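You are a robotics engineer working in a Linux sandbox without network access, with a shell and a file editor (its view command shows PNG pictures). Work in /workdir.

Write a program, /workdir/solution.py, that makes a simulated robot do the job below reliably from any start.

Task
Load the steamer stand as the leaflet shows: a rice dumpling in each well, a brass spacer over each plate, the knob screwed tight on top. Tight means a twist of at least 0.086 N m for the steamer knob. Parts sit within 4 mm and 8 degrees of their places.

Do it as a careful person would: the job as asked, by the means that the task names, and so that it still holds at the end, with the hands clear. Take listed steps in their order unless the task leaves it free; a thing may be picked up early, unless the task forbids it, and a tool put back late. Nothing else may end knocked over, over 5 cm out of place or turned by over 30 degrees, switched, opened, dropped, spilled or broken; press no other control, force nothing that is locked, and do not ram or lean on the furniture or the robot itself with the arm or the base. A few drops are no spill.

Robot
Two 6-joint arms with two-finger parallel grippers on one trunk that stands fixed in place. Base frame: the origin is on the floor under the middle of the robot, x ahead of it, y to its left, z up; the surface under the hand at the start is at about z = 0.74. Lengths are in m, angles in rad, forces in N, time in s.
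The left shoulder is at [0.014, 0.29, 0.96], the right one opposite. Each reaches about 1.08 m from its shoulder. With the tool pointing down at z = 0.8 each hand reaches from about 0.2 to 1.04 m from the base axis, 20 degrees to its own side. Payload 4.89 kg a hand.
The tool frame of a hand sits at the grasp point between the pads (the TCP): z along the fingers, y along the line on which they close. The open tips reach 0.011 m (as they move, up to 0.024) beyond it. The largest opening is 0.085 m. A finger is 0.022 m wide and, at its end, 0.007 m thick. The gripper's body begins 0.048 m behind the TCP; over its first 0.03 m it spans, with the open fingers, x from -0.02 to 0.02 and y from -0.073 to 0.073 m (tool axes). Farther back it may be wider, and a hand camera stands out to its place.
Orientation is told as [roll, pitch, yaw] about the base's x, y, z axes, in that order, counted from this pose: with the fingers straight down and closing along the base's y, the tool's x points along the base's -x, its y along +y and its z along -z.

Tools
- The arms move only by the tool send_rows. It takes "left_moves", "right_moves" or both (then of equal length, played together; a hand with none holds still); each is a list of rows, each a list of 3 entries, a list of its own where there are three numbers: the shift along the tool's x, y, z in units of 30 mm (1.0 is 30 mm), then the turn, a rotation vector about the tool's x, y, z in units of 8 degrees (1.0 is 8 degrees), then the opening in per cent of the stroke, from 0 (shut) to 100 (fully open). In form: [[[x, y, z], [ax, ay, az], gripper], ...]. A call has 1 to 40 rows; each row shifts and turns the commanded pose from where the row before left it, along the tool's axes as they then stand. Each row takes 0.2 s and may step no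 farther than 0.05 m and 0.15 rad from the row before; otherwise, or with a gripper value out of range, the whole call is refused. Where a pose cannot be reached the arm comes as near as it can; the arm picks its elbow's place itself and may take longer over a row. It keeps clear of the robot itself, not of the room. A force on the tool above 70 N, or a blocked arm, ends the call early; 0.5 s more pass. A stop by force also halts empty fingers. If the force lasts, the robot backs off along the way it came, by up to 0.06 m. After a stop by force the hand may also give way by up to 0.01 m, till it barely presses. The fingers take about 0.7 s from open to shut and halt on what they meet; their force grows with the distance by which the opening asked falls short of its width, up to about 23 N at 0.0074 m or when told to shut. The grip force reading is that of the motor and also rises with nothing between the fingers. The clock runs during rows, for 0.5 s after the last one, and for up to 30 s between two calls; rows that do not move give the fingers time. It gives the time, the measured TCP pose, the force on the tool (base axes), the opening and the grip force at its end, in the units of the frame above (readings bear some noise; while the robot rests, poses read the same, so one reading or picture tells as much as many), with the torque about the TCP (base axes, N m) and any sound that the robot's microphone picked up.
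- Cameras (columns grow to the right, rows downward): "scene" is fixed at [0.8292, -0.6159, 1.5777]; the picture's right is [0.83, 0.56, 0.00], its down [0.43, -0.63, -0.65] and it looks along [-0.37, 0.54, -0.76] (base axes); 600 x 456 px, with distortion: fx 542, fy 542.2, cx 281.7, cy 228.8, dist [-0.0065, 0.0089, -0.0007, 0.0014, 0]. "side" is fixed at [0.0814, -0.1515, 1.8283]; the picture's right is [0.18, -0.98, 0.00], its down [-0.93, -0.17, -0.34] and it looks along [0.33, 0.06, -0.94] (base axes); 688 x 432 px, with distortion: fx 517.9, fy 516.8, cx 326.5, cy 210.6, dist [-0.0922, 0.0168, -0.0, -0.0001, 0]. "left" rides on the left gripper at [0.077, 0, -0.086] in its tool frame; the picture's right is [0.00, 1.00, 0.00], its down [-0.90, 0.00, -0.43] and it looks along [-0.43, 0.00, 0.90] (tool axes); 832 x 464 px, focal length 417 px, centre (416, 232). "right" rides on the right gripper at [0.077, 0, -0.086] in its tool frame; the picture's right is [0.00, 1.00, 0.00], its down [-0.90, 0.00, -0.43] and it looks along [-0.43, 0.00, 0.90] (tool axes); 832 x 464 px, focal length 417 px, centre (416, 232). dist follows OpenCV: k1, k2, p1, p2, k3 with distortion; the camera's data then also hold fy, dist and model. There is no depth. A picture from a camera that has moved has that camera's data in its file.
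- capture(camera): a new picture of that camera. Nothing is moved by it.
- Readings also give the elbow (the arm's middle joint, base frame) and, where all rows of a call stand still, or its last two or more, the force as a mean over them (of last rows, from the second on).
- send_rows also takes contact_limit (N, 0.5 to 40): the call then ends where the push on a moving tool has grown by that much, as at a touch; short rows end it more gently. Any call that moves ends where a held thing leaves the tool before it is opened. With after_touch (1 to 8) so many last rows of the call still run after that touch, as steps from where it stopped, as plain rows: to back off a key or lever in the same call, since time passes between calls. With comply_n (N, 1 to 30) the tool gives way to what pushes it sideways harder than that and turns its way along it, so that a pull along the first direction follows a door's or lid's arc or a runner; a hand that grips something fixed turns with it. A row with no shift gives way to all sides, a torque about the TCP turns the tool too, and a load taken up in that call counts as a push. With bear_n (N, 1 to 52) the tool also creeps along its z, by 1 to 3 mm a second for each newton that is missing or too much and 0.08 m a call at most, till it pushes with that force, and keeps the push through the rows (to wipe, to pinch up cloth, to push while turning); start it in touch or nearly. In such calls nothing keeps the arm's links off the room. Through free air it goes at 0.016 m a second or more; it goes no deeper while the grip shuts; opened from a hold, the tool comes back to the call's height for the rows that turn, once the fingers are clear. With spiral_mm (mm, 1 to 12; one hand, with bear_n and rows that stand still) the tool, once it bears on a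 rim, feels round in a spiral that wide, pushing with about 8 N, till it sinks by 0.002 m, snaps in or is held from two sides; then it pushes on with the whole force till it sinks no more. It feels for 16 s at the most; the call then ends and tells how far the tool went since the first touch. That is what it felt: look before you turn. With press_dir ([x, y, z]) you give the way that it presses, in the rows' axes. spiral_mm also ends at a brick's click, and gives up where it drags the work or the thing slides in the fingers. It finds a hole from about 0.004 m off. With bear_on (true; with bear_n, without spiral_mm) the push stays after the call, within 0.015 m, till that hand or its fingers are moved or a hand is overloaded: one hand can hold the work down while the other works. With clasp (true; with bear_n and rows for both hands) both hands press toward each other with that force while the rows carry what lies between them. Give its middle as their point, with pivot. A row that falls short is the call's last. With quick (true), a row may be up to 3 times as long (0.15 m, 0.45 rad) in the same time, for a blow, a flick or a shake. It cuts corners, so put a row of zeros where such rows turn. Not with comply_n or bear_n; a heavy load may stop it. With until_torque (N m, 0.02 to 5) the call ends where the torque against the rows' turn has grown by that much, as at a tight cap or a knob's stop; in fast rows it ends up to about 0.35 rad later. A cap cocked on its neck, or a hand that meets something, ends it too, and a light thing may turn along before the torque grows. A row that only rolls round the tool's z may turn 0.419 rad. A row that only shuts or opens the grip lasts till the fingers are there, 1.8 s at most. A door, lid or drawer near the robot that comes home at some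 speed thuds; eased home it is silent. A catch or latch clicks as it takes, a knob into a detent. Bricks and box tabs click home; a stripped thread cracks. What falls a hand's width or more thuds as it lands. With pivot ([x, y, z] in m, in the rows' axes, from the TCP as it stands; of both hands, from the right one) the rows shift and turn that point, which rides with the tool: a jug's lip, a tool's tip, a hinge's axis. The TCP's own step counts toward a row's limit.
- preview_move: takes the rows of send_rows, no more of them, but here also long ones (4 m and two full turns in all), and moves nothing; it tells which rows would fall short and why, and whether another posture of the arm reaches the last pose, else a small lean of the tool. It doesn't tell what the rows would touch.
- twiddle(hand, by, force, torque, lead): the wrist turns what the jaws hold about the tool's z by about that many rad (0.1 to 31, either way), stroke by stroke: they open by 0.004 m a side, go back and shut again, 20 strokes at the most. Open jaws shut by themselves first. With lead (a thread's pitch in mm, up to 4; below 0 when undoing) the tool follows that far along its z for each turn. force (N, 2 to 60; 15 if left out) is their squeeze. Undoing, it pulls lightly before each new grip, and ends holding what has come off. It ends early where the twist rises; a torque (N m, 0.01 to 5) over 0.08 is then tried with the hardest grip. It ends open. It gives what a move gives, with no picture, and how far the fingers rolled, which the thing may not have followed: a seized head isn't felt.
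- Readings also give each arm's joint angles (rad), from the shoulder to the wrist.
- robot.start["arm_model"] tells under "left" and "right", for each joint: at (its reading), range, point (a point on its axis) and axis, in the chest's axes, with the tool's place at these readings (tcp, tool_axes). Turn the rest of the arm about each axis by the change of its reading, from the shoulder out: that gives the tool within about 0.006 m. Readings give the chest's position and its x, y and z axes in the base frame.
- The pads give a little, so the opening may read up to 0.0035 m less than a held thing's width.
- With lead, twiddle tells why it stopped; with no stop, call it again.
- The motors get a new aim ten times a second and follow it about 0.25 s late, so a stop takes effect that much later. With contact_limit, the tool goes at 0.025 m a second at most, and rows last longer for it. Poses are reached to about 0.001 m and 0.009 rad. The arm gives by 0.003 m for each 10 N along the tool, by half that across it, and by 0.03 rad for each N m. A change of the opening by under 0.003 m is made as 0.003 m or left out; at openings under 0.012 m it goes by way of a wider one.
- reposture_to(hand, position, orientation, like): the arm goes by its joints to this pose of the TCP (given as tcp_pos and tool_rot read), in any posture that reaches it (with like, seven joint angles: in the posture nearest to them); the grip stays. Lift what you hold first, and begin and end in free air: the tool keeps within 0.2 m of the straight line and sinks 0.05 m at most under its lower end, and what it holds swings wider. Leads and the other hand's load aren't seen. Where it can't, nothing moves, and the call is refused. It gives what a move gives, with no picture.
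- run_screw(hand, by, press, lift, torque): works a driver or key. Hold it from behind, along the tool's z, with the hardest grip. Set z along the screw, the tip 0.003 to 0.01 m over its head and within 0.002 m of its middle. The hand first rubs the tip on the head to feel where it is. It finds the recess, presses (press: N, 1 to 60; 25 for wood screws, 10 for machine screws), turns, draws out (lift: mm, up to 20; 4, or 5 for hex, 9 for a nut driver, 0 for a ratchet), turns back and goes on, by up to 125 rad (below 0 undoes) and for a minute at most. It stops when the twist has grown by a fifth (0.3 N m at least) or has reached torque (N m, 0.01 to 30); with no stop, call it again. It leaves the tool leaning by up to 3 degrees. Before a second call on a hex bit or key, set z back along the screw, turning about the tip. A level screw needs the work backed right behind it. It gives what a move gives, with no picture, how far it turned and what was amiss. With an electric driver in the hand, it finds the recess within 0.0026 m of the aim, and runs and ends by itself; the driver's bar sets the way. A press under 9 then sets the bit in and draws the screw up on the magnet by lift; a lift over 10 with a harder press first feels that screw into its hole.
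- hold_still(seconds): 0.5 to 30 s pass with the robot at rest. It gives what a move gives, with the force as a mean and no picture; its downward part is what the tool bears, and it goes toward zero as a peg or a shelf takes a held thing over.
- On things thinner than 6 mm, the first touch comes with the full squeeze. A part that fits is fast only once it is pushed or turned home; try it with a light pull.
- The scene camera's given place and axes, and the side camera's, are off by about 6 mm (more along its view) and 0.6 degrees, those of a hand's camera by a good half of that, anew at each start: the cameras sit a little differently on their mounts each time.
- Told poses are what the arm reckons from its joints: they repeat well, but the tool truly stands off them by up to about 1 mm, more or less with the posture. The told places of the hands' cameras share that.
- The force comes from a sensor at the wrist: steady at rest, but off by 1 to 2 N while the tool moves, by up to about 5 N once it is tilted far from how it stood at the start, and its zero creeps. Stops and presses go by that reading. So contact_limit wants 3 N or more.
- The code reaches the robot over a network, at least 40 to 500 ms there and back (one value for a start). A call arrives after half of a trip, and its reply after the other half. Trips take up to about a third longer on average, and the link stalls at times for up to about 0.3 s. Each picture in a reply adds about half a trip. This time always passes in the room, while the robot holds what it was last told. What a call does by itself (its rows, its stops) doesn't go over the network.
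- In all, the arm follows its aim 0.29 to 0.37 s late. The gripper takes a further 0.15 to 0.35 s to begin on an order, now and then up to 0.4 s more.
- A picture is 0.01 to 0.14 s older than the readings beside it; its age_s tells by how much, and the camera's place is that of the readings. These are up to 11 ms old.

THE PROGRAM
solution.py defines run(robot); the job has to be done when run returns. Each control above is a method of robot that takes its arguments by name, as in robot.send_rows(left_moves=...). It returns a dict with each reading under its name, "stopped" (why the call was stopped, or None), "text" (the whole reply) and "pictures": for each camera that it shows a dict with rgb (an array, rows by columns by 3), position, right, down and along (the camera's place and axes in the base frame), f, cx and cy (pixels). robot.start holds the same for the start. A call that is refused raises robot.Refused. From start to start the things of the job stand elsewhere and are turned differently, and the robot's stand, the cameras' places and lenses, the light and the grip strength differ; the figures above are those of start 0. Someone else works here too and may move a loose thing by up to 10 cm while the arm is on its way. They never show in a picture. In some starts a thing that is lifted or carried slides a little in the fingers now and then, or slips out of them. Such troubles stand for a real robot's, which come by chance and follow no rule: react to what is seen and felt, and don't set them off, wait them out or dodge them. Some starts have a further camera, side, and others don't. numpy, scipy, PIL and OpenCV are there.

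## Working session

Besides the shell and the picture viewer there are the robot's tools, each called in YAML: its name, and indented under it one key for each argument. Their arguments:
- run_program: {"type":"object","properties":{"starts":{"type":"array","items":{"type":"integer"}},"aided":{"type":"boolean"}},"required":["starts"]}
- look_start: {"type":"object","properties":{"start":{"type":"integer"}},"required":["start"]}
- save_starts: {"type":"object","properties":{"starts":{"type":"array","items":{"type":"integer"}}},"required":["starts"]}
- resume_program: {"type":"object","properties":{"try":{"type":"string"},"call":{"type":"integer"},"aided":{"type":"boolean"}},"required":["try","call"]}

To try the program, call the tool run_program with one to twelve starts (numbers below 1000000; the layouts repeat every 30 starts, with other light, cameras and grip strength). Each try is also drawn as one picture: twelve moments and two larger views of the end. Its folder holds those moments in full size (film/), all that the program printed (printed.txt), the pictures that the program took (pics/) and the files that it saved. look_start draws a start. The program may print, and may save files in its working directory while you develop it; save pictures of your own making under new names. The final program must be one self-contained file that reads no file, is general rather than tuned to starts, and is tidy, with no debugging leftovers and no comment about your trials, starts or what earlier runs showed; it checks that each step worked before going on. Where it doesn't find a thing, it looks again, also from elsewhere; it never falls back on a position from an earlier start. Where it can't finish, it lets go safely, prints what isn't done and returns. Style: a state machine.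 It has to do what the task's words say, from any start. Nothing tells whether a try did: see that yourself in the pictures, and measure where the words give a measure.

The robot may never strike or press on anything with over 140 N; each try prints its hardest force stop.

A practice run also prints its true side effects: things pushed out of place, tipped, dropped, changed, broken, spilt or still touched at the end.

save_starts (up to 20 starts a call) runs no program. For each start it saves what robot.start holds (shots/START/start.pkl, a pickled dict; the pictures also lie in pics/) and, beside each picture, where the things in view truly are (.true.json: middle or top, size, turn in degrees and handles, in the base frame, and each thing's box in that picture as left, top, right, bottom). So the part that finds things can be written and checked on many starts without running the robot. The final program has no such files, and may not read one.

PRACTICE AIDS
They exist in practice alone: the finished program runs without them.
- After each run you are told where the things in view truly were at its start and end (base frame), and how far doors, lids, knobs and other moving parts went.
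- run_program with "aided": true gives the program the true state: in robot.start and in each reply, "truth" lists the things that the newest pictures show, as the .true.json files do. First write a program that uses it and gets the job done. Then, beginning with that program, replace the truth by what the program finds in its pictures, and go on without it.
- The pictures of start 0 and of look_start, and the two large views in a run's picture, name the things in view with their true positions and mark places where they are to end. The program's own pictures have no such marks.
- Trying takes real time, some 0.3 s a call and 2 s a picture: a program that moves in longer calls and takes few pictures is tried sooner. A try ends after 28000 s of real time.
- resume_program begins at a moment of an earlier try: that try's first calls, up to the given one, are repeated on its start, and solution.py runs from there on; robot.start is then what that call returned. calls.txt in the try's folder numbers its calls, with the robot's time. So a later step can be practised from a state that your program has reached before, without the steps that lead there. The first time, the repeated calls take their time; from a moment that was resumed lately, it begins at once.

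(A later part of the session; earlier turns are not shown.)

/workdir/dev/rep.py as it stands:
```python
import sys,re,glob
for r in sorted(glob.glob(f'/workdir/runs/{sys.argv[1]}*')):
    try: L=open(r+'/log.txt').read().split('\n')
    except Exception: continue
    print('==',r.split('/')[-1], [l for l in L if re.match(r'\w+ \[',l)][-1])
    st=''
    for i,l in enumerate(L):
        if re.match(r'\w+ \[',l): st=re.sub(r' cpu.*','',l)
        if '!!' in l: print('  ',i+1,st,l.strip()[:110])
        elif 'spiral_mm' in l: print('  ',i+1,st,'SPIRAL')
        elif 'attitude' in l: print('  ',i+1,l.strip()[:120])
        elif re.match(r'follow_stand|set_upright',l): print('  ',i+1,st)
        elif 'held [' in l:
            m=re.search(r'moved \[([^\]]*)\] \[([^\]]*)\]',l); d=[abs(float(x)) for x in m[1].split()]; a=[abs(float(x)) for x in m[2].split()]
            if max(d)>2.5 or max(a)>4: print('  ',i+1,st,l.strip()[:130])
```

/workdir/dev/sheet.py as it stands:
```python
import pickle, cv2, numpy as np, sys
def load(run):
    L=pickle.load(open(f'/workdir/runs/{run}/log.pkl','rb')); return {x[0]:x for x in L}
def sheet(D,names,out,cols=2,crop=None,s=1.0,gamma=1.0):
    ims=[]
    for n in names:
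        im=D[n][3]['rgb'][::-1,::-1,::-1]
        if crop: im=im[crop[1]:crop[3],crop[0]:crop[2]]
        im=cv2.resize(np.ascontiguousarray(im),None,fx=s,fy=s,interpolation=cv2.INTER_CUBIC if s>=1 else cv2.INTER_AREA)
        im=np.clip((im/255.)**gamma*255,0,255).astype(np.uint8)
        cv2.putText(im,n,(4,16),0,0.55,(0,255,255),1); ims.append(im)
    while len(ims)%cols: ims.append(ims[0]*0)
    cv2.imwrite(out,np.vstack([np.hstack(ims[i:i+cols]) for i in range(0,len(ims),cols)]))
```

```bash
cd /workdir; wc -l src/*.py dev/debug.py dev/lib.py dev/rep.py; cat dev/build.sh; ls; ls runs 2>/dev/null | tail -30
```

```text
  107 src/a_geom.py
  143 src/b_shapes.py
  371 src/c_vision.py
  193 src/d_hand.py
  233 src/e_scene.py
  577 src/f_job.py
   88 dev/debug.py
   53 dev/lib.py
   15 dev/rep.py
 1780 total
#!/bin/bash
cd /workdir; cat src/*.py > solution.py
if [ "$1" != clean ]; then
echo "_STATES='find_stand find_part plan pick carry aim follow_stand thread set_dumpling screw_knob tighten check recover finish calibrate seek_stack set_upright turn_plate inspect strays give_up'.split()" >> solution.py
cat dev/debug.py >> solution.py; [ -n "$1" ] && echo "$1" >> solution.py; fi
python3 -c "import ast;ast.parse(open('/workdir/solution.py').read())" && wc -l solution.py
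dev
pics
runs
shots
solution.py
src
start0
view
003_start0
004_start0
005_start0
006_start0
007_start0
008_start0
009_start11
009_start13
009_start23
009_start29
009_start3
009_start5
010_start0
010_start23
011_start0
011_start23
012_start23
012_start5
013_start23
013_start5
014_start0
014_start13
014_start23
014_start5
```

```bash
cd /workdir; cat src/f_job.py
```

```text
# ---------------------------------------------------------------- the job

TWIST = 0.12          # N m, a safe way above the 0.086 that counts as tight
FIRST_WELL = 75       # bearing of a well of the lowest plate; each further plate is turned by 60 degrees
TRIES_PER_PART = 10


@dataclass
class Grip:
    """How a kind of part is held. Those that go on the rod are held aslant, which keeps the hand off the rod."""
    side: str
    tilt: float
    back: float       # the TCP stands this far behind the part's axis
    rises: tuple      # and at one of these heights over its foot, the best first
    open_to: float
    shut_to: float
    let_go: float
    widths: tuple     # the range of openings that means it is held


GRIPS = {
    "plate": Grip("left", 37, 0.005, (0.039,), 0.042, 0.0, 0.036, (0.019, 0.028)),
    "dumpling": Grip("right", 0, 0.0, (0.0295, 0.0325), 0.0475, 0.0315, 0.044, (0.029, 0.040)),
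    "spacer": Grip("right", 35, 0.005, (0.028, 0.031), 0.036, 0.0, 0.034, (0.014, 0.026)),
    "knob": Grip("right", 0, 0.0, (0.037, 0.040), 0.046, 0.0, 0.044, (0.024, 0.035)),
}
LOW_DUMPLING_GRIP = replace(GRIPS["dumpling"], tilt=13, back=0.0045)
STEPS = [(shape, tier) for tier in range(3) for shape in (PLATE, DUMPLING, SPACER)] + [(KNOB, 2)]


def cheapest(options):
    """The options whose first entry, the cost, is finite; the cheapest first."""
    return sorted([option for option in options if option[0] < math.inf], key=lambda option: option[0])


class Loader:
    """The state machine. Each state is a method that returns the next state.

    find_stand -> find_part -> plan -> pick -> carry -> aim -> thread, set_dumpling or screw_knob -> check -> finish
    A part that may have fallen over goes through inspect and set_upright first. Any Trouble leads to recover.
    """

    def __init__(self, robot):
        self.robot = robot
        self.hands = {side: Hand(robot, side) for side in ("left", "right")}
        self.scene = Scene(self.hands)
        self.step = 0
        self.tries = 0
        self.choices = []       # sightings of the parts that may be taken next
        self.misses = []        # places where a pick came to nothing
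        self.lost = False       # a part has left the fingers, and may lie on the stack
        self.part = None        # the sighting of the part that is being fetched
        self.grasp = None       # the hand's pose for taking it
        self.held = None        # its pose in the tool's axes, while it is held
        self.well = None        # the well that it is meant for
        self.seat_yaw = None    # its turn in its place, counted from the top plate's
        self.release = None     # the hand's pose for setting a fallen part down again

    def run(self):
        state = self.find_stand
        try:
            while state:
                try:
                    state = state()
                except (Trouble, self.robot.Refused) as trouble:
                    self.count_try(trouble)
                    state = self.recover
        except Defeat as defeat:
            self.give_up(defeat)

    def count_try(self, reason):
        print(f"{self.label}: {reason}")
        self.tries += 1
        if self.tries > TRIES_PER_PART:
            raise Defeat("too many tries")

    # ------------------------------------------------------------ what the present step is about

    @property
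    def shape(self):
        return STEPS[self.step][0]

    @property
    def tier(self):
        return STEPS[self.step][1]

    @property
    def label(self):
        return "knob" if self.shape is KNOB else f"{self.shape.name} of tier {self.tier + 1}"

    @property
    def grip(self):
        return LOW_DUMPLING_GRIP if (self.shape, self.tier) == (DUMPLING, 0) else GRIPS[self.shape.name]

    @property
    def hand(self):
        return self.hands[self.grip.side]

    def seat(self, yaw=None, well=None):
        """The pose in which the part belongs."""
        top, top_foot = self.scene.top, self.scene.top_foot
        rot = about_z(top.yaw + (self.seat_yaw if yaw is None else yaw))
        if self.shape is DUMPLING:
            return Pose(top.place(WELLS[self.well if well is None else well]), rot)
        foot = {"plate": TIER_FEET[self.tier], "spacer": top_foot + PLATE.height, "knob": KNOB_SEAT}[self.shape.name]
        return Pose(top.pos + UP * (foot - top_foot), rot)

    def stagger(self):
        """The turn of the next plate, counted from the top of the stack."""
        return 60 if self.scene.plates else FIRST_WELL - self.scene.top.yaw

    def misses_at(self, part):
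        return sum(apart(part.pose.pos, place) < 0.008 for place in self.misses)

    # ------------------------------------------------------------ planning

    def obstacles_near(self, point, but=None):
        obstacles = self.scene.obstacles(but)
        return obstacles[np.linalg.norm((obstacles - point)[:, :2], axis=1) < 0.25]

    def awkwardness(self, pose, opening, obstacles):
        """The cost of coming straight down to this pose: little room for the hand, or a twisted wrist."""
        if not self.hand.suits(pose):
            return math.inf
        width = self.grip.widths[1] - 0.004
        gap = min(clearance(pose.shifted(UP * h), opening, width, obstacles) for h in (0, 0.025, 0.06, 0.11))
        behind = clearance(pose, opening, width, self.scene.leaflet)
        return (max(0.0, 0.006 - gap) / 0.003) ** 2 + (0.03 - behind) / 0.02 + (self.hand.twist(pose) / 110) ** 2

    def off_floor(self, pose):
        """The pose, raised as far as it takes to keep the finger tips off what is under them."""
        pads = [pad for opening in (self.grip.open_to, self.grip.widths[0]) for pad in finger_parts(opening)[:2]]
        rise = max(self.scene.floor_at(corner) + 0.0015 - corner[2] for corner in pose.place(np.vstack(pads)))
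        return pose.shifted(UP * max(0.0, rise))

    def grasp_pose(self, part, yaw, rise):
        """The hand's pose for taking a part that stands in the given pose."""
        lean = swing(UP, part.rot[:, 2]) if self.shape is PLATE and part.lean > 3 else np.eye(3)
        grasp = Pose(part.pos + lean @ (UP * rise - self.grip.back * heading(yaw)), lean @ tool(yaw, self.grip.tilt))
        return self.off_floor(grasp) if self.scene.on_stack(part.pos) else grasp

    def hold(self, grasp, part):
        """The part's pose in the tool's axes; a round part counts as facing the way of the hand."""
        return grasp.inverse() @ (part if self.shape is PLATE else Pose(part.pos, about_z(yaw_of(grasp))))

    def berths(self, part, held):
        """The ways of setting the held part in its place, as (cost, well, yaw), the best first."""
        if self.shape is PLATE:
            ways = [(None, self.stagger() + 120 * k) for k in range(3)]
        elif self.shape is DUMPLING:
            wells = [well for well in range(3) if self.scene.dumplings.get(well, part) is part]
            ways = [(well, 120 * well + side + aside) for well in wells
                    for side in ((180, 0) if self.tier else (180,)) for aside in (-20, -10, 0, 10, 20)]
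        else:
            ways = [(None, yaw) for yaw in range(0, 360, 10)]
        obstacles = self.obstacles_near(self.scene.top.pos, part)
        return cheapest((self.awkwardness(self.seat(yaw, well) @ held.inverse(), self.grip.let_go, obstacles), well, yaw)
                        for well, yaw in ways)

    def choose_berth(self, part, held, way_there, most):
        """Takes the best way of setting the part down that the arm can reach; tells whether there is one."""
        for _, well, yaw in self.berths(part, held)[:most]:
            seated = self.seat(yaw, well) @ held.inverse()
            if self.hand.reaches(way_there + self.hovers(held, yaw, well) + [raised(seated), seated]):
                self.well, self.seat_yaw = well, yaw
                return True
        return False

    def over_seat(self, foot, held, yaw=None, well=None):
        """The hand's pose with the part's foot at this height right over its place."""
        seat = self.seat(yaw, well)
        return Pose(at_height(seat.pos, foot), seat.rot) @ held.inverse()

    def hovers(self, held, yaw=None, well=None):
        """The poses from which the stack is measured with the part in the hand, seen past that part."""
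        over, top = self.over_seat(ROD_TOP + 0.026, held, yaw, well), self.scene.top.pos
        if self.grip.tilt < 20:
            return [over]
        camera = over.place(CAMERA.pos)
        back = 0.8 * (camera[2] - top[2] - 0.01) - apart(camera, top) + (0.02 if self.shape is SPACER else 0)
        last = over.shifted(unit(at_height(camera - top, 0)) * back)
        aside = about_z(-30 if self.hand.twist(last) > 0 else 30)
        return [Pose(top + aside @ (last.pos - top), aside @ last.rot), last]

    def way_out(self, grasp, part):
        """The way up toward the stand. It keeps low till it is over the tray, which would catch a falling part."""
        foot, top = part.pose.pos, self.scene.top.pos
        if self.scene.on_stack(foot):
            return [raised(grasp)]
        inward = np.zeros(3) if self.shape is PLATE else self.scene.well_inside_tray(foot) - foot
        obstacles, width = self.obstacles_near(foot, part), self.grip.widths[1]

        def free(shift):
            near = obstacles[np.linalg.norm((obstacles - foot - shift)[:, :2], axis=1) < self.shape.radius + 0.008]
            return (np.all(near[:, 2] < foot[2] + shift[2] - 0.005)
                    and clearance(grasp.shifted(shift), width, width, obstacles) > 0.005)

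        lift = next((h for h in (0.02, 0.032) if all(free(UP * h + k / 8 * inward) for k in range(9))), 0.047)
        clear = grasp.shifted(inward + UP * 0.047)
        toward = at_height(top - clear.pos, 0)
        high = clear.shifted(unit(toward) * max(0.0, np.linalg.norm(toward) - 0.21))
        return [grasp.shifted(UP * lift), grasp.shifted(UP * lift + inward), clear, raised(high)]

    def rightings(self):
        """The ways of turning the fallen part toward upright, as (cost, grasp, release), the best first."""
        tumble, part = TUMBLES[self.shape.name], self.part.pose
        spot = self.scene.free_spot(self.part)
        here, there = self.obstacles_near(part.pos, self.part), self.obstacles_near(spot, self.part)
        options = []
        for yaw in bearing(part.rot[:, 2]) + np.arange(0, 360, 90 if part.lean > 20 else 30):
            for tilt in range(-50, 41, 10):
                rot = tool(yaw, tilt)
                lowest = self.off_floor(Pose(tumble.middle(part) - 0.017 * rot[:, 2], rot))
                cost, grasp = min(((self.awkwardness(lowest.shifted(UP * h), self.grip.open_to, here) + h / 0.002,
                                    lowest.shifted(UP * h)) for h in (0, 0.002, 0.004)), key=lambda option: option[0])
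                held = grasp.inverse() @ part
                for last_tilt in range(-50, 41, 10):
                    rest = tumble.rest(spot + 0.001 * UP, tool(yaw, last_tilt) @ held.rot)
                    release = self.off_floor(rest @ held.inverse())
                    total = cost + self.awkwardness(release, self.grip.open_to, there) + rest.lean / 12
                    options.append((total + (tilt ** 2 + last_tilt ** 2) / 3000, grasp, release))
        return cheapest(options)

    # ------------------------------------------------------------ the part in the fingers

    def holds(self):
        low, high = self.grip.widths
        return self.held is not None and low <= self.hand.width <= high and self.hand.squeeze > 0.5

    def feel_held(self):
        if not self.holds():
            raise Trouble("the fingers do not hold the part")

    def sight_held(self, view):
        """Measures how the part sits in the fingers, where it may have slid or swung."""
        hand, shape = self.hand, self.shape
        guess = hand.pose @ self.held
        line = np.arange(-12, 13) * 0.0007
        shifts = np.dstack(np.meshgrid(line, 0.0, line)).reshape(-1, 3)
        shifts = np.vstack([shifts + (0, side, 0) for side in (-0.0007, 0, 0.0007)]) @ hand.pose.rot.T
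        yaws = range(-21, 22, 3) if shape is PLATE else shape.yaws
        tries = [Pose(guess.pos, guess.rot @ about_z(yaw)) for yaw in yaws]
        sighting = best_fit(shape, view, tries, shifts, doubt(0.002, 0.002, 3))
        if sighting.match < 0.35:
            raise Trouble("the part is not seen in the fingers")
        turned = Pose(guess.pos, guess.rot @ about_z(wrap(sighting.pose.yaw - guess.yaw)))
        part = fuse([sighting], turned, doubt(0.0008, 0.002, 3))[0]
        if shape is not PLATE:
            part = Pose(part.pos, swing(guess.rot[:, 2], part.rot[:, 2]) @ guess.rot)
        self.held = hand.pose.inverse() @ part

    def sight_past_held(self, view):
        skin = (self.hand.pose @ self.held).place(SKINS[self.shape.name])
        return self.scene.sight_top(self.hand, self.hand.without_fingers(view).without([skin], 8))

    def take(self, grasp, part):
        """Goes down to grasp from just above it and shuts the fingers on the part, which has the given pose."""
        hand = self.hand
        hand.move(grasp.shifted(UP * 0.028))
        if hand.descend(grasp, 3.5):
            self.scene.distrust(self.part)
            raise Trouble("the fingers met something on the way down")
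        hand.grip(self.grip.shut_to, gently=self.shape is DUMPLING)
        self.grasp, self.held = hand.pose, self.hold(hand.pose, part)
        self.held.pos[1] = 0.0
        self.feel_held()
        self.scene.dumplings = {well: s for well, s in self.scene.dumplings.items() if s is not self.part}

    def let_go(self, retreat):
        self.held = self.release = None
        self.hand.grip(max(self.grip.let_go, self.hand.width + 0.004), gently=self.shape is DUMPLING)
        self.hand.move(self.hand.pose.shifted(retreat), stride=0.02)

    def put_down(self, release):
        self.hand.travel(release.shifted(UP * 0.015))
        self.hand.descend(release, 3, 0.003)
        self.let_go(0.05 * UP)

    def foot(self):
        return (self.hand.pose @ self.held).pos[2]

    def come_over_rod(self):
        self.hand.move(self.over_seat(ROD_TOP + 0.014, self.held), stride=0.02)
        self.hand.move(self.over_seat(ROD_TOP + 0.005, self.held), stride=0.005)

    def feel_for_rod(self):
        down = (-UP @ self.hand.pose.rot).tolist()
        self.hand.send([[[0, 0, 0], [0, 0, 0], self.hand.percent]] * 2, bear_n=4, spiral_mm=4, press_dir=down)

    def sits(self, view):
        """Whether the view shows the plate, spacer or knob in its place. A plate becomes the stack's new top."""
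        scene = self.scene
        if self.shape is PLATE:
            seat = self.seat(self.stagger())
            sighting = search(PLATES_ON_ROD[self.tier], view, seat, doubt(0.004, 0.002, 1), 0.008, range(-60, 60, 3))
            if not convinces(sighting) or abs(sighting.pose.pos[2] - seat.pos[2]) > 0.003:
                return False
            scene.plates, scene.dumplings = self.tier + 1, {}
            scene.note_top(self.hand, [sighting])
            return True
        below = scene.sight_top(self.hand, view)
        if not below:
            return False
        scene.note_top(self.hand, [below])
        seat = self.seat(0)
        sighting = best_fit(self.shape, view, [Pose(seat.pos, about_z(yaw)) for yaw in self.shape.yaws],
                            np.outer(np.arange(-3, 11) * 0.001, UP), doubt(0.0005, 0.003))
        return convinces(sighting) and np.linalg.norm(sighting.pose.pos - seat.pos) < 0.003

    def side_view(self):
        hand = self.hand
        yaw = hand.neutral(Pose(self.scene.top.pos, tool(0)))
        hand.travel(raised(hand.viewpoint(self.seat(0).pos, 0.26, 15, yaw)), FULL_OPENING)
        return hand.look()

    # ------------------------------------------------------------ the states

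    def find_stand(self):
        scene = self.scene
        scene.seek_stack(self.hands["left"], np.array([0.52, 0.15, TABLE]))
        scene.leaflet = at_height(scene.top.pos, TABLE) + np.array(
            [[0.16 + 0.35 * z, y, z] for y in np.arange(-0.26, 0.26, 0.02) for z in np.arange(0.02, 0.28, 0.02)])
        scene.area = {side: scene.top.pos + (-0.02, 0.27 * hand.sign, 0) for side, hand in self.hands.items()}
        return self.find_part

    def find_part(self):
        hand, scene, name = self.hand, self.scene, self.shape.name
        if scene.plates and not hand.calibrated:
            scene.view_stack(hand)
            scene.calibrate(hand, scene.top_shape, scene.top)
        if self.lost and self.shape is not PLATE:
            self.choices = scene.strays(hand, name)
            if self.choices:
                return self.inspect
        self.lost = False
        for point in scene.lookouts(hand, scene.area[hand.side]):
            scene.survey(hand, point, name)
            self.choices = [s for s in scene.things if s.shape.name == name and self.misses_at(s) < 3]
            if self.choices and not hand.calibrated:
                return self.calibrate_on_board
            if any(scene.trusts(s) for s in self.choices):
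                self.choices = [s for s in self.choices if scene.trusts(s)]
                return self.plan
            if self.choices:
                return self.inspect
        raise Defeat(f"no {name} is to be seen")

    def calibrate_on_board(self):
        plate = min(self.choices, key=lambda s: apart(s.pose.pos, (0.6, 0.3)) + self.misses_at(s))
        self.scene.area[self.hand.side] = np.mean([s.pose.pos for s in self.choices], 0)
        self.misses.append(plate.pose.pos)
        self.scene.calibrate(self.hand, PLATE, plate.pose)
        self.misses.pop()
        return self.find_part

    def inspect(self):
        """Finds out how a part lies that may have fallen over."""
        scene, tumble = self.scene, TUMBLES[self.shape.name]
        part = self.part = max(self.choices, key=lambda s: s.match - 0.2 * self.misses_at(s))
        self.misses.append(part.pose.pos)
        views = scene.low_views(self.hand, part)
        if len(views) < 2:
            raise Trouble("the part cannot be seen from the side")
        pose, match = attitude(tumble, views, at_height(middle_of(part), scene.floor_at(middle_of(part))))
        if match < 0.45:
            raise Trouble("the part is not where it was")
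        if pose.lean > 20 or scene.on_stack(pose.pos):
            part.pose = pose
            return self.set_upright
        self.misses.pop()
        part.pose = Pose(at_height(middle_of(part), scene.floor_at(pose.pos)))
        part.shape, self.choices = self.shape, [part]
        scene.upright.append(part.pose.pos)
        return self.plan

    def set_upright(self):
        """Takes a fallen part, turns it as far toward upright as the hand can and sets it on the tray."""
        hand = self.hand
        self.count_try("a fallen one is set upright")
        for _, grasp, release in self.rightings()[:30]:
            if hand.reaches(hand.route(grasp) + [raised(grasp), raised(release), release]):
                hand.travel(grasp.shifted(UP * 0.045), self.grip.open_to)
                self.take(grasp, self.part.pose)
                self.misses.pop()
                self.release = release
                self.put_down(release)
                return self.find_part
        raise Trouble("no grasp is within reach")

    def plan(self):
        """Chooses the part, the grasp and the way of setting it down, all within the arm's reach."""
        hand, options = self.hand, []
        for part in self.choices:
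            obstacles = self.obstacles_near(part.pose.pos, part)
            for yaw in range(-180, 180, 10):
                for rank, rise in enumerate(self.grip.rises):
                    grasp = self.grasp_pose(part.pose, yaw, rise)
                    cost = self.awkwardness(grasp, self.grip.open_to, obstacles)
                    if cost < math.inf and self.shape is PLATE:
                        cost += min([way[0] for way in self.berths(part, self.hold(grasp, part.pose))], default=math.inf)
                    options.append((cost + 0.6 * rank + 4 * (1 - part.match) + 2 * self.misses_at(part), part, grasp))
        for _, part, grasp in cheapest(options)[:24]:
            way = hand.route(grasp) + self.way_out(grasp, part)
            if hand.reaches(way) and self.choose_berth(part, self.hold(grasp, part.pose), way, 3):
                self.part, self.grasp = part, grasp
                return self.pick
        self.misses += [part.pose.pos for part in self.choices]
        raise Trouble("no grasp is within reach")

    def pick(self):
        hand, first = self.hand, self.part
        self.misses.append(first.pose.pos)
        hand.travel(self.grasp.shifted(UP * 0.045), self.grip.open_to)
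        if self.shape is PLATE:
            close = search(PLATE, hand.look(), first.pose, doubt(0.003, 0.002, 3), 0.008, (-3, 0, 3))
        else:
            close = search(self.shape, hand.look(), first.pose, doubt(0.003, 0.0002), 0.008)
        if not convinces(close) or apart(close.pose.pos, first.pose.pos) > 0.006:
            raise Trouble("the part is not where it was")
        part = fuse([first, close], first.pose, doubt(0.01, 0.003, 3))[0] if self.shape is PLATE else close.pose
        self.take(self.grasp.shifted(part.pos - first.pose.pos), part)
        self.misses.pop()
        return self.carry

    def carry(self):
        *low, high = self.way_out(self.hand.pose, self.part)
        self.hand.move(*low, stride=0.015)
        self.feel_held()
        self.hand.move(high, self.hovers(self.held)[0], stride=0.03)
        return self.aim

    def aim(self):
        """Measures the held part and the stack from just above the rod."""
        hand, sightings = self.hand, []
        for hover in self.hovers(self.held):
            if np.abs(hover.step_from(hand.pose)).max() > 0.012:
                hand.move(hover, stride=0.03)
            self.feel_held()
            view = hand.look(hide_fingers=False)
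            if self.shape is not DUMPLING:
                self.sight_held(view)
            sightings.append(self.sight_past_held(view))
        if not sightings[-1]:
            return self.follow_stand
        self.scene.note_top(hand, [s for s in sightings if s])
        return {"dumpling": self.set_dumpling, "knob": self.screw_knob}.get(self.shape.name, self.thread)

    def follow_stand(self):
        """The stand is not where it was: the free hand finds it again."""
        self.count_try("the stand is not where it was")
        scene = self.scene
        scout = scene.other(self.hand)
        view = scene.seek_stack(scout, scene.top.pos)
        if scene.plates:
            scene.read_wells(view)
        scout.park()
        if not self.choose_berth(self.part, self.held, [], 36):
            raise Defeat("the stand is out of reach")
        return self.aim

    def thread(self):
        """Slides a plate or a spacer down the rod."""
        hand, seat = self.hand, self.seat().pos[2]
        self.come_over_rod()
        if hand.feel(self.over_seat(max(ROD_TOP - 0.012, seat + 0.005), self.held), 4, 0.004):
            self.feel_for_rod()
            if self.foot() > ROD_TOP - 0.006:
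                raise Trouble("the hole did not find the rod")
        for force in (5, 7, 9):
            if not hand.feel(hand.pose.shifted(UP * (seat - 0.006 - self.foot())), force):
                raise Trouble("the part is not on the rod")
            if self.foot() < seat + 0.003:
                self.let_go(-0.07 * hand.pose.rot[:, 2])
                return self.check
        raise Trouble("the part does not go down to its place")

    def set_dumpling(self):
        hand = self.hand
        hand.move(self.over_seat(self.seat().pos[2] + 0.04, self.held), stride=0.03)
        self.feel_held()
        sighting = self.sight_past_held(hand.look(hide_fingers=False))
        if not sighting:
            raise Trouble("the plate is not seen under the dumpling")
        self.scene.note_top(hand, [sighting])
        goal = self.off_floor(self.seat() @ self.held.inverse())
        hand.move(goal.shifted(UP * 0.012), stride=0.01)
        if hand.feel(goal, 3, 0.002) and hand.pose.pos[2] > goal.pos[2] + 0.006:
            raise Trouble("the dumpling met something over its well")
        self.let_go(0.04 * UP)
        return self.check

    def screw_knob(self):
        self.come_over_rod()
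        if not self.hand.feel(self.over_seat(ROD_TOP - 0.008, self.held), 4, 0.003):
            raise Trouble("the knob missed the rod")
        if self.foot() > ROD_TOP - 0.001:
            self.feel_for_rod()
        return self.tighten

    def tighten(self):
        hand = self.hand
        for _ in range(6):
            reply = self.robot.twiddle(hand=hand.side, by=10, force=15, torque=TWIST, lead=1.0)
            hand.note(reply)
            hand.opening = hand.width
            if "torque asked for" in (reply["stopped"] or ""):
                self.let_go(0.04 * UP)
                return self.check
        raise Trouble("the knob does not come tight")

    def check(self):
        """Looks whether the step is done, and goes on or tries it again."""
        hand, scene = self.hand, self.scene
        if self.shape is DUMPLING:
            filled = len(scene.dumplings)
            scene.read_wells(scene.view_stack(hand))
            self.choices = scene.badly_seated()
            if self.choices:
                self.count_try("it is off the middle of its well")
                return self.plan
            if len(scene.dumplings) <= filled:
                self.count_try("it is not seen in its well")
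                self.lost = True
                return self.find_part
            done = len(scene.dumplings) == 3
        elif self.sits(hand.look()) or self.sits(self.side_view()):
            done = True
        else:
            self.count_try("it is not seen in its place")
            return self.find_part
        self.tries, self.misses, self.lost = 0, [], False
        if done:
            print(f"{self.label}: done")
            if self.step + 1 == len(STEPS):
                return self.finish
            self.step += 1
        return self.find_part

    def recover(self):
        """Backs off. With the part still in the fingers it goes on; else it looks how things stand."""
        hand = self.hand
        if self.holds():
            hand.move(raised(hand.pose), stride=0.02)
            if self.release is None:
                return self.aim
            self.put_down(self.release)
            return self.find_part
        if self.held is not None:
            self.lost, self.held, self.release = True, None, None
            self.scene.distrust(self.part)
        if hand.opening < self.grip.open_to:
            hand.grip(self.grip.open_to)
        hand.move(raised(hand.pose), stride=0.02)
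        if self.scene.leaflet is None:
            return self.find_stand
        return self.check if self.lost and self.shape is not DUMPLING else self.find_part

    def finish(self):
        for hand in self.hands.values():
            hand.park()
        print("The steamer stand is loaded and the knob is tight.")

    def give_up(self, reason):
        """Puts back what is held, takes the hands away and tells what is left undone."""
        actions = [lambda: self.put_down(self.grasp)] if self.holds() else []
        for action in actions + [hand.park for hand in self.hands.values()]:
            try:
                action()
            except (Trouble, self.robot.Refused) as trouble:
                print(f"While clearing away: {trouble}")
        undone = ["the knob" if shape is KNOB else f"the {shape.name}{'s' * (shape is DUMPLING)} of tier {tier + 1}"
                  for shape, tier in STEPS[self.step:]]
        print(f"Stopped because {reason}. Not done: {', '.join(undone)}.")


def run(robot):
    Loader(robot).run()
```

```bash
cd /workdir; cat src/a_geom.py src/b_shapes.py
```

```text
"""Loads a steamer stand: three plates with a dumpling in each well, a spacer over each plate, the knob on top.

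The left hand fetches the plates and the right hand everything else. Parts are found by fitting their
outlines to pictures of the hand cameras. Lengths are in metres; yaw and tilt are in degrees.
"""
import copy
import math
from dataclasses import dataclass, field, replace
from functools import cached_property

import cv2
import numpy as np
from scipy.spatial.transform import Rotation

TABLE = 0.740
UP = np.array([0.0, 0.0, 1.0])


# ---------------------------------------------------------------- geometry

def unit(v):
    return v / (np.linalg.norm(v, axis=-1, keepdims=True) + 1e-12)


def turn(vector):
    return Rotation.from_rotvec(vector).as_matrix()


def turn_of(matrix):
    return Rotation.from_matrix(matrix).as_rotvec()


def about_z(yaw):
    return turn(UP * math.radians(yaw))


def about_y(tilt):
    return turn([0, math.radians(tilt), 0])


def heading(yaw):
    return about_z(yaw)[:, 0]


def bearing(v):
    return math.degrees(math.atan2(v[1], v[0]))


def wrap(angle, period=360.0):
    return (angle + period / 2) % period - period / 2


def apart(a, b):
    """Distance as seen from above."""
    return math.hypot(a[0] - b[0], a[1] - b[1])


def at_height(point, z):
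    return np.array([point[0], point[1], z])


def skew(v):
    return np.cross(np.eye(3), v)


def swing(a, b):
    """The least rotation that takes the direction a to b."""
    axis = np.cross(a, b)
    return turn(unit(axis) * math.atan2(np.linalg.norm(axis), a @ b))


@dataclass
class Pose:
    pos: np.ndarray
    rot: np.ndarray = field(default_factory=lambda: np.eye(3))

    def __matmul__(self, other):
        return Pose(self.place(other.pos), self.rot @ other.rot)

    def inverse(self):
        return Pose(-self.pos @ self.rot, self.rot.T)

    def place(self, points):
        return points @ self.rot.T + self.pos

    def local(self, points):
        return (points - self.pos) @ self.rot

    def shifted(self, shift):
        return Pose(self.pos + shift, self.rot)

    def stepped(self, step):
        """The pose after a shift (step[:3]) and a turn (step[3:]) in the base's axes."""
        return Pose(self.pos + step[:3], turn(step[3:]) @ self.rot)

    def step_from(self, other):
        return np.r_[self.pos - other.pos, turn_of(self.rot @ other.rot.T)]

    @property
    def yaw(self):
        return bearing(self.rot[:, 0])

    @property
    def lean(self):
        return math.degrees(math.acos(np.clip(self.rot[2, 2], -1, 1)))


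# ---------------------------------------------------------------- the parts' shapes

def circle(radius, z, count, centre=(0.0, 0.0)):
    a = np.linspace(0, 2 * math.pi, count, endpoint=False)
    return np.c_[centre[0] + radius * np.cos(a), centre[1] + radius * np.sin(a), np.full(count, z)]


def lobed(radius, z, count=64):
    """The outline of the knob's head."""
    line = circle(1.0, z, count)
    line[:, :2] *= radius * (0.947 + 0.053 * np.cos(8 * np.arctan2(line[:, 1:2], line[:, :1])))
    return line


def frame(x, y, z):
    """Points every 4 mm along a rectangle."""
    corners = np.array([[x[0], y[0], z], [x[1], y[0], z], [x[1], y[1], z], [x[0], y[1], z]])
    return np.vstack([np.linspace(a, b, round(apart(a, b) / 0.004), endpoint=False)
                      for a, b in zip(corners, np.roll(corners, -1, 0))])


def lathe(profile, count=48):
    """Points on the body of revolution with this list of (radius, height)."""
    return np.vstack([circle(radius, z, count) for radius, z in profile])


@dataclass(eq=False)
class Shape:
    """What a part shows to a camera; its origin is the middle of its foot."""
    name: str
    radius: float
    height: float
    bodies: list = field(default_factory=list)     # convex point sets, each with the number of outline points
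    creases: list = field(default_factory=list)    # closed lines
    skirts: list = field(default_factory=list)     # closed lines that show only on the side toward the camera
    spots: np.ndarray = field(default_factory=lambda: np.zeros((0, 3)))
    yaws: tuple = (0,)                              # the turns that look different
    slack: float = 0.0004                           # how far a true outline may stray from this one
    merged: bool = False                            # the bodies show only their common outline

    def contours(self, eye):
        """Points and directions of the edges that are seen from eye, all in the part's own axes."""
        points, ways = [], []
        for line, whole in [(line, True) for line in self.creases] + [(line, False) for line in self.skirts]:
            shown = whole | (((eye - line) * line)[:, :2].sum(1) > 0)
            points.append(line[shown])
            ways.append((np.roll(line, -1, 0) - np.roll(line, 1, 0))[shown])
        sight = swing(UP, unit(-eye))

        def flatten(solid):
            rays = (solid - eye) @ sight
            return (1000 * rays[:, :2] / rays[:, 2:]).astype(np.float32)

        for body, count in self.bodies:
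            hull = body[cv2.convexHull(flatten(body), returnPoints=False).ravel()]
            sides = np.roll(hull, -1, 0) - hull
            run = np.r_[0, np.cumsum(np.linalg.norm(flatten(hull + sides) - flatten(hull), axis=1))]
            marks = (np.arange(count) + 0.5) / count * run[-1]
            side = np.searchsorted(run, marks) - 1
            line = hull[side] + ((marks - run[side]) / np.diff(run)[side])[:, None] * sides[side]
            shown = np.ones(count, bool)
            for cover in [cv2.convexHull(flatten(b)) for b, _ in self.bodies if self.merged and b is not body]:
                shown &= [cv2.pointPolygonTest(cover, point, False) < 0 for point in flatten(line).tolist()]
            points.append(line[shown])
            ways.append(sides[side][shown])
        return np.vstack(points), unit(np.vstack(ways))


WELL_OFFSET = 0.0425
WELLS = np.array([WELL_OFFSET * heading(120 * k) + 0.0025 * UP for k in range(3)])
STEAM_HOLES = np.array([radius * heading(60 + 120 * k + side) + 0.012 * UP for k in range(3) for radius, side in
                        [(0.044, 0), (0.054, -7), (0.054, 7), (0.063, -13), (0.063, 0), (0.063, 13)]])
DUMPLING_PROFILE = [(0.011, 0.0), (0.0158, 0.003), (0.018, 0.0065), (0.0193, 0.0105), (0.0193, 0.0155),
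                    (0.0183, 0.0195), (0.016, 0.0235), (0.0122, 0.0275), (0.001, 0.036)]

PLATE = Shape("plate", 0.075, 0.028,
              bodies=[(lathe([(0.075, 0.0145)], 120), 90), (lathe([(0.012, 0.012), (0.012, 0.028)]), 20)],
              creases=[circle(0.028, 0.012, 20, well) for well in WELLS] + [circle(0.0034, 0.028, 8)],
              spots=STEAM_HOLES, yaws=tuple(range(0, 120, 3)))
PLATE_RIM = Shape("plate", 0.075, 0.028, bodies=PLATE.bodies[:1])
DUMPLING = Shape("dumpling", 0.0185, 0.035, bodies=[(lathe(DUMPLING_PROFILE), 64)], slack=0.0008)
SPACER = Shape("spacer", 0.011, 0.018, bodies=[(lathe([(0.011, 0.0), (0.011, 0.018)]), 48)],
               creases=[circle(0.0034, 0.018, 12)])
KNOB = Shape("knob", 0.016, 0.028, creases=[lobed(0.016, 0.0247), lobed(0.0126, 0.028)],
             skirts=[lobed(0.016, 0.0118)], yaws=tuple(range(0, 45, 5)))
TRAY_FLOOR = TABLE + 0.004
BOARD_TOP = TABLE + 0.008
LEAF_SIDES = np.array([0.1985, 0.219])
TRAY = Shape("tray", 0.19, 0.0125, creases=[frame((-0.1905, 0.1115), (-0.1205, 0.1205), 0.0125)])

ROD_TOP = TABLE + 0.159
TIER_FEET = [TABLE + 0.012 + 0.046 * tier for tier in range(3)]
KNOB_SEAT = TABLE + 0.150
STAND = Shape("stand", 0.060, 0.159,
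              bodies=[(lathe([(0.060, 0.001)], 96), 80), (lathe([(0.0127, 0.004), (0.0127, 0.012)]), 16),
                      (lathe([(0.003, 0.012), (0.003, 0.158)], 24), 50)])
PLATES_ON_ROD = [Shape("plate", 0.075, 0.028, creases=PLATE.creases[:3], spots=STEAM_HOLES, yaws=PLATE.yaws,
                       bodies=PLATE.bodies + [(lathe([(0.003, 0.046), (0.003, ROD_TOP - foot - 0.001)], 24), 30)])
                 for foot in TIER_FEET]
ROD_END = Shape("rod", 0.003, 0.0, bodies=[(lathe([(0.003, -0.025), (0.003, -0.001)], 24), 24)], slack=0.0012)

# The parts' surfaces as points, which the hands keep clear of.
SKINS = {
    "dumpling": lathe(DUMPLING_PROFILE, 20),
    "spacer": lathe([(0.011, 0.0), (0.011, 0.009), (0.011, 0.018), (0.004, 0.018)], 16),
    "knob": lathe([(0.010, 0.0), (0.0155, 0.012), (0.0155, 0.019), (0.0155, 0.025), (0.008, 0.028)], 20),
    "plate": np.vstack([circle(0.075, 0.0145, 72), lathe([(0.012, 0.020), (0.012, 0.028)], 12)]),
    "stand": np.vstack([circle(0.060, 0.002, 48), lathe([(0.003, z) for z in np.linspace(0.012, 0.159, 30)], 4)]),
    "tray": np.vstack([frame((-0.1905 - out, 0.1115 + out), (-0.1205 - out, 0.1205 + out), z)
                       for out, z in ((0.003, 0.011), (0.0, 0.0125), (-0.002, 0.011), (-0.004, 0.006))]),
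}



@dataclass
class Tumble:
    """How a kind of part lies after a fall."""
    shape: Shape      # what it shows from any side
    waist: float      # the height at which it is thickest
    leans: tuple      # the leans at which it comes to rest

    def middle(self, pose):
        return pose.place(UP * self.waist)

    def rest(self, point, rot):
        """The pose in which the part lies on the level of point, with its waist right over it."""
        lowest = ((SKINS[self.shape.name] - UP * self.waist) @ rot[2]).min()
        return Pose(point - UP * lowest - rot[:, 2] * self.waist, rot)

    def rests(self, point):
        return [self.rest(point, about_z(yaw) @ about_y(lean))
                for lean in self.leans for yaw in range(0, 360, 20 if lean % 180 else 360)]


TUMBLES = {
    "dumpling": Tumble(replace(DUMPLING, slack=0.0005), 0.013, (0, 42, 92, 127, 143)),
    "spacer": Tumble(replace(SPACER, creases=[]), 0.009, (0, 90)),
    "knob": Tumble(Shape("knob", 0.016, 0.028, merged=True, slack=0.0007, bodies=[
        (lathe([(0.010, 0.008), (0.0153, 0.012), (0.0153, 0.0247), (0.012, 0.028)]), 56),
        (lathe([(0.0102, 0.0), (0.0102, 0.010)]), 32)]), 0.017, (0, 60, 90, 180)),
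}
```

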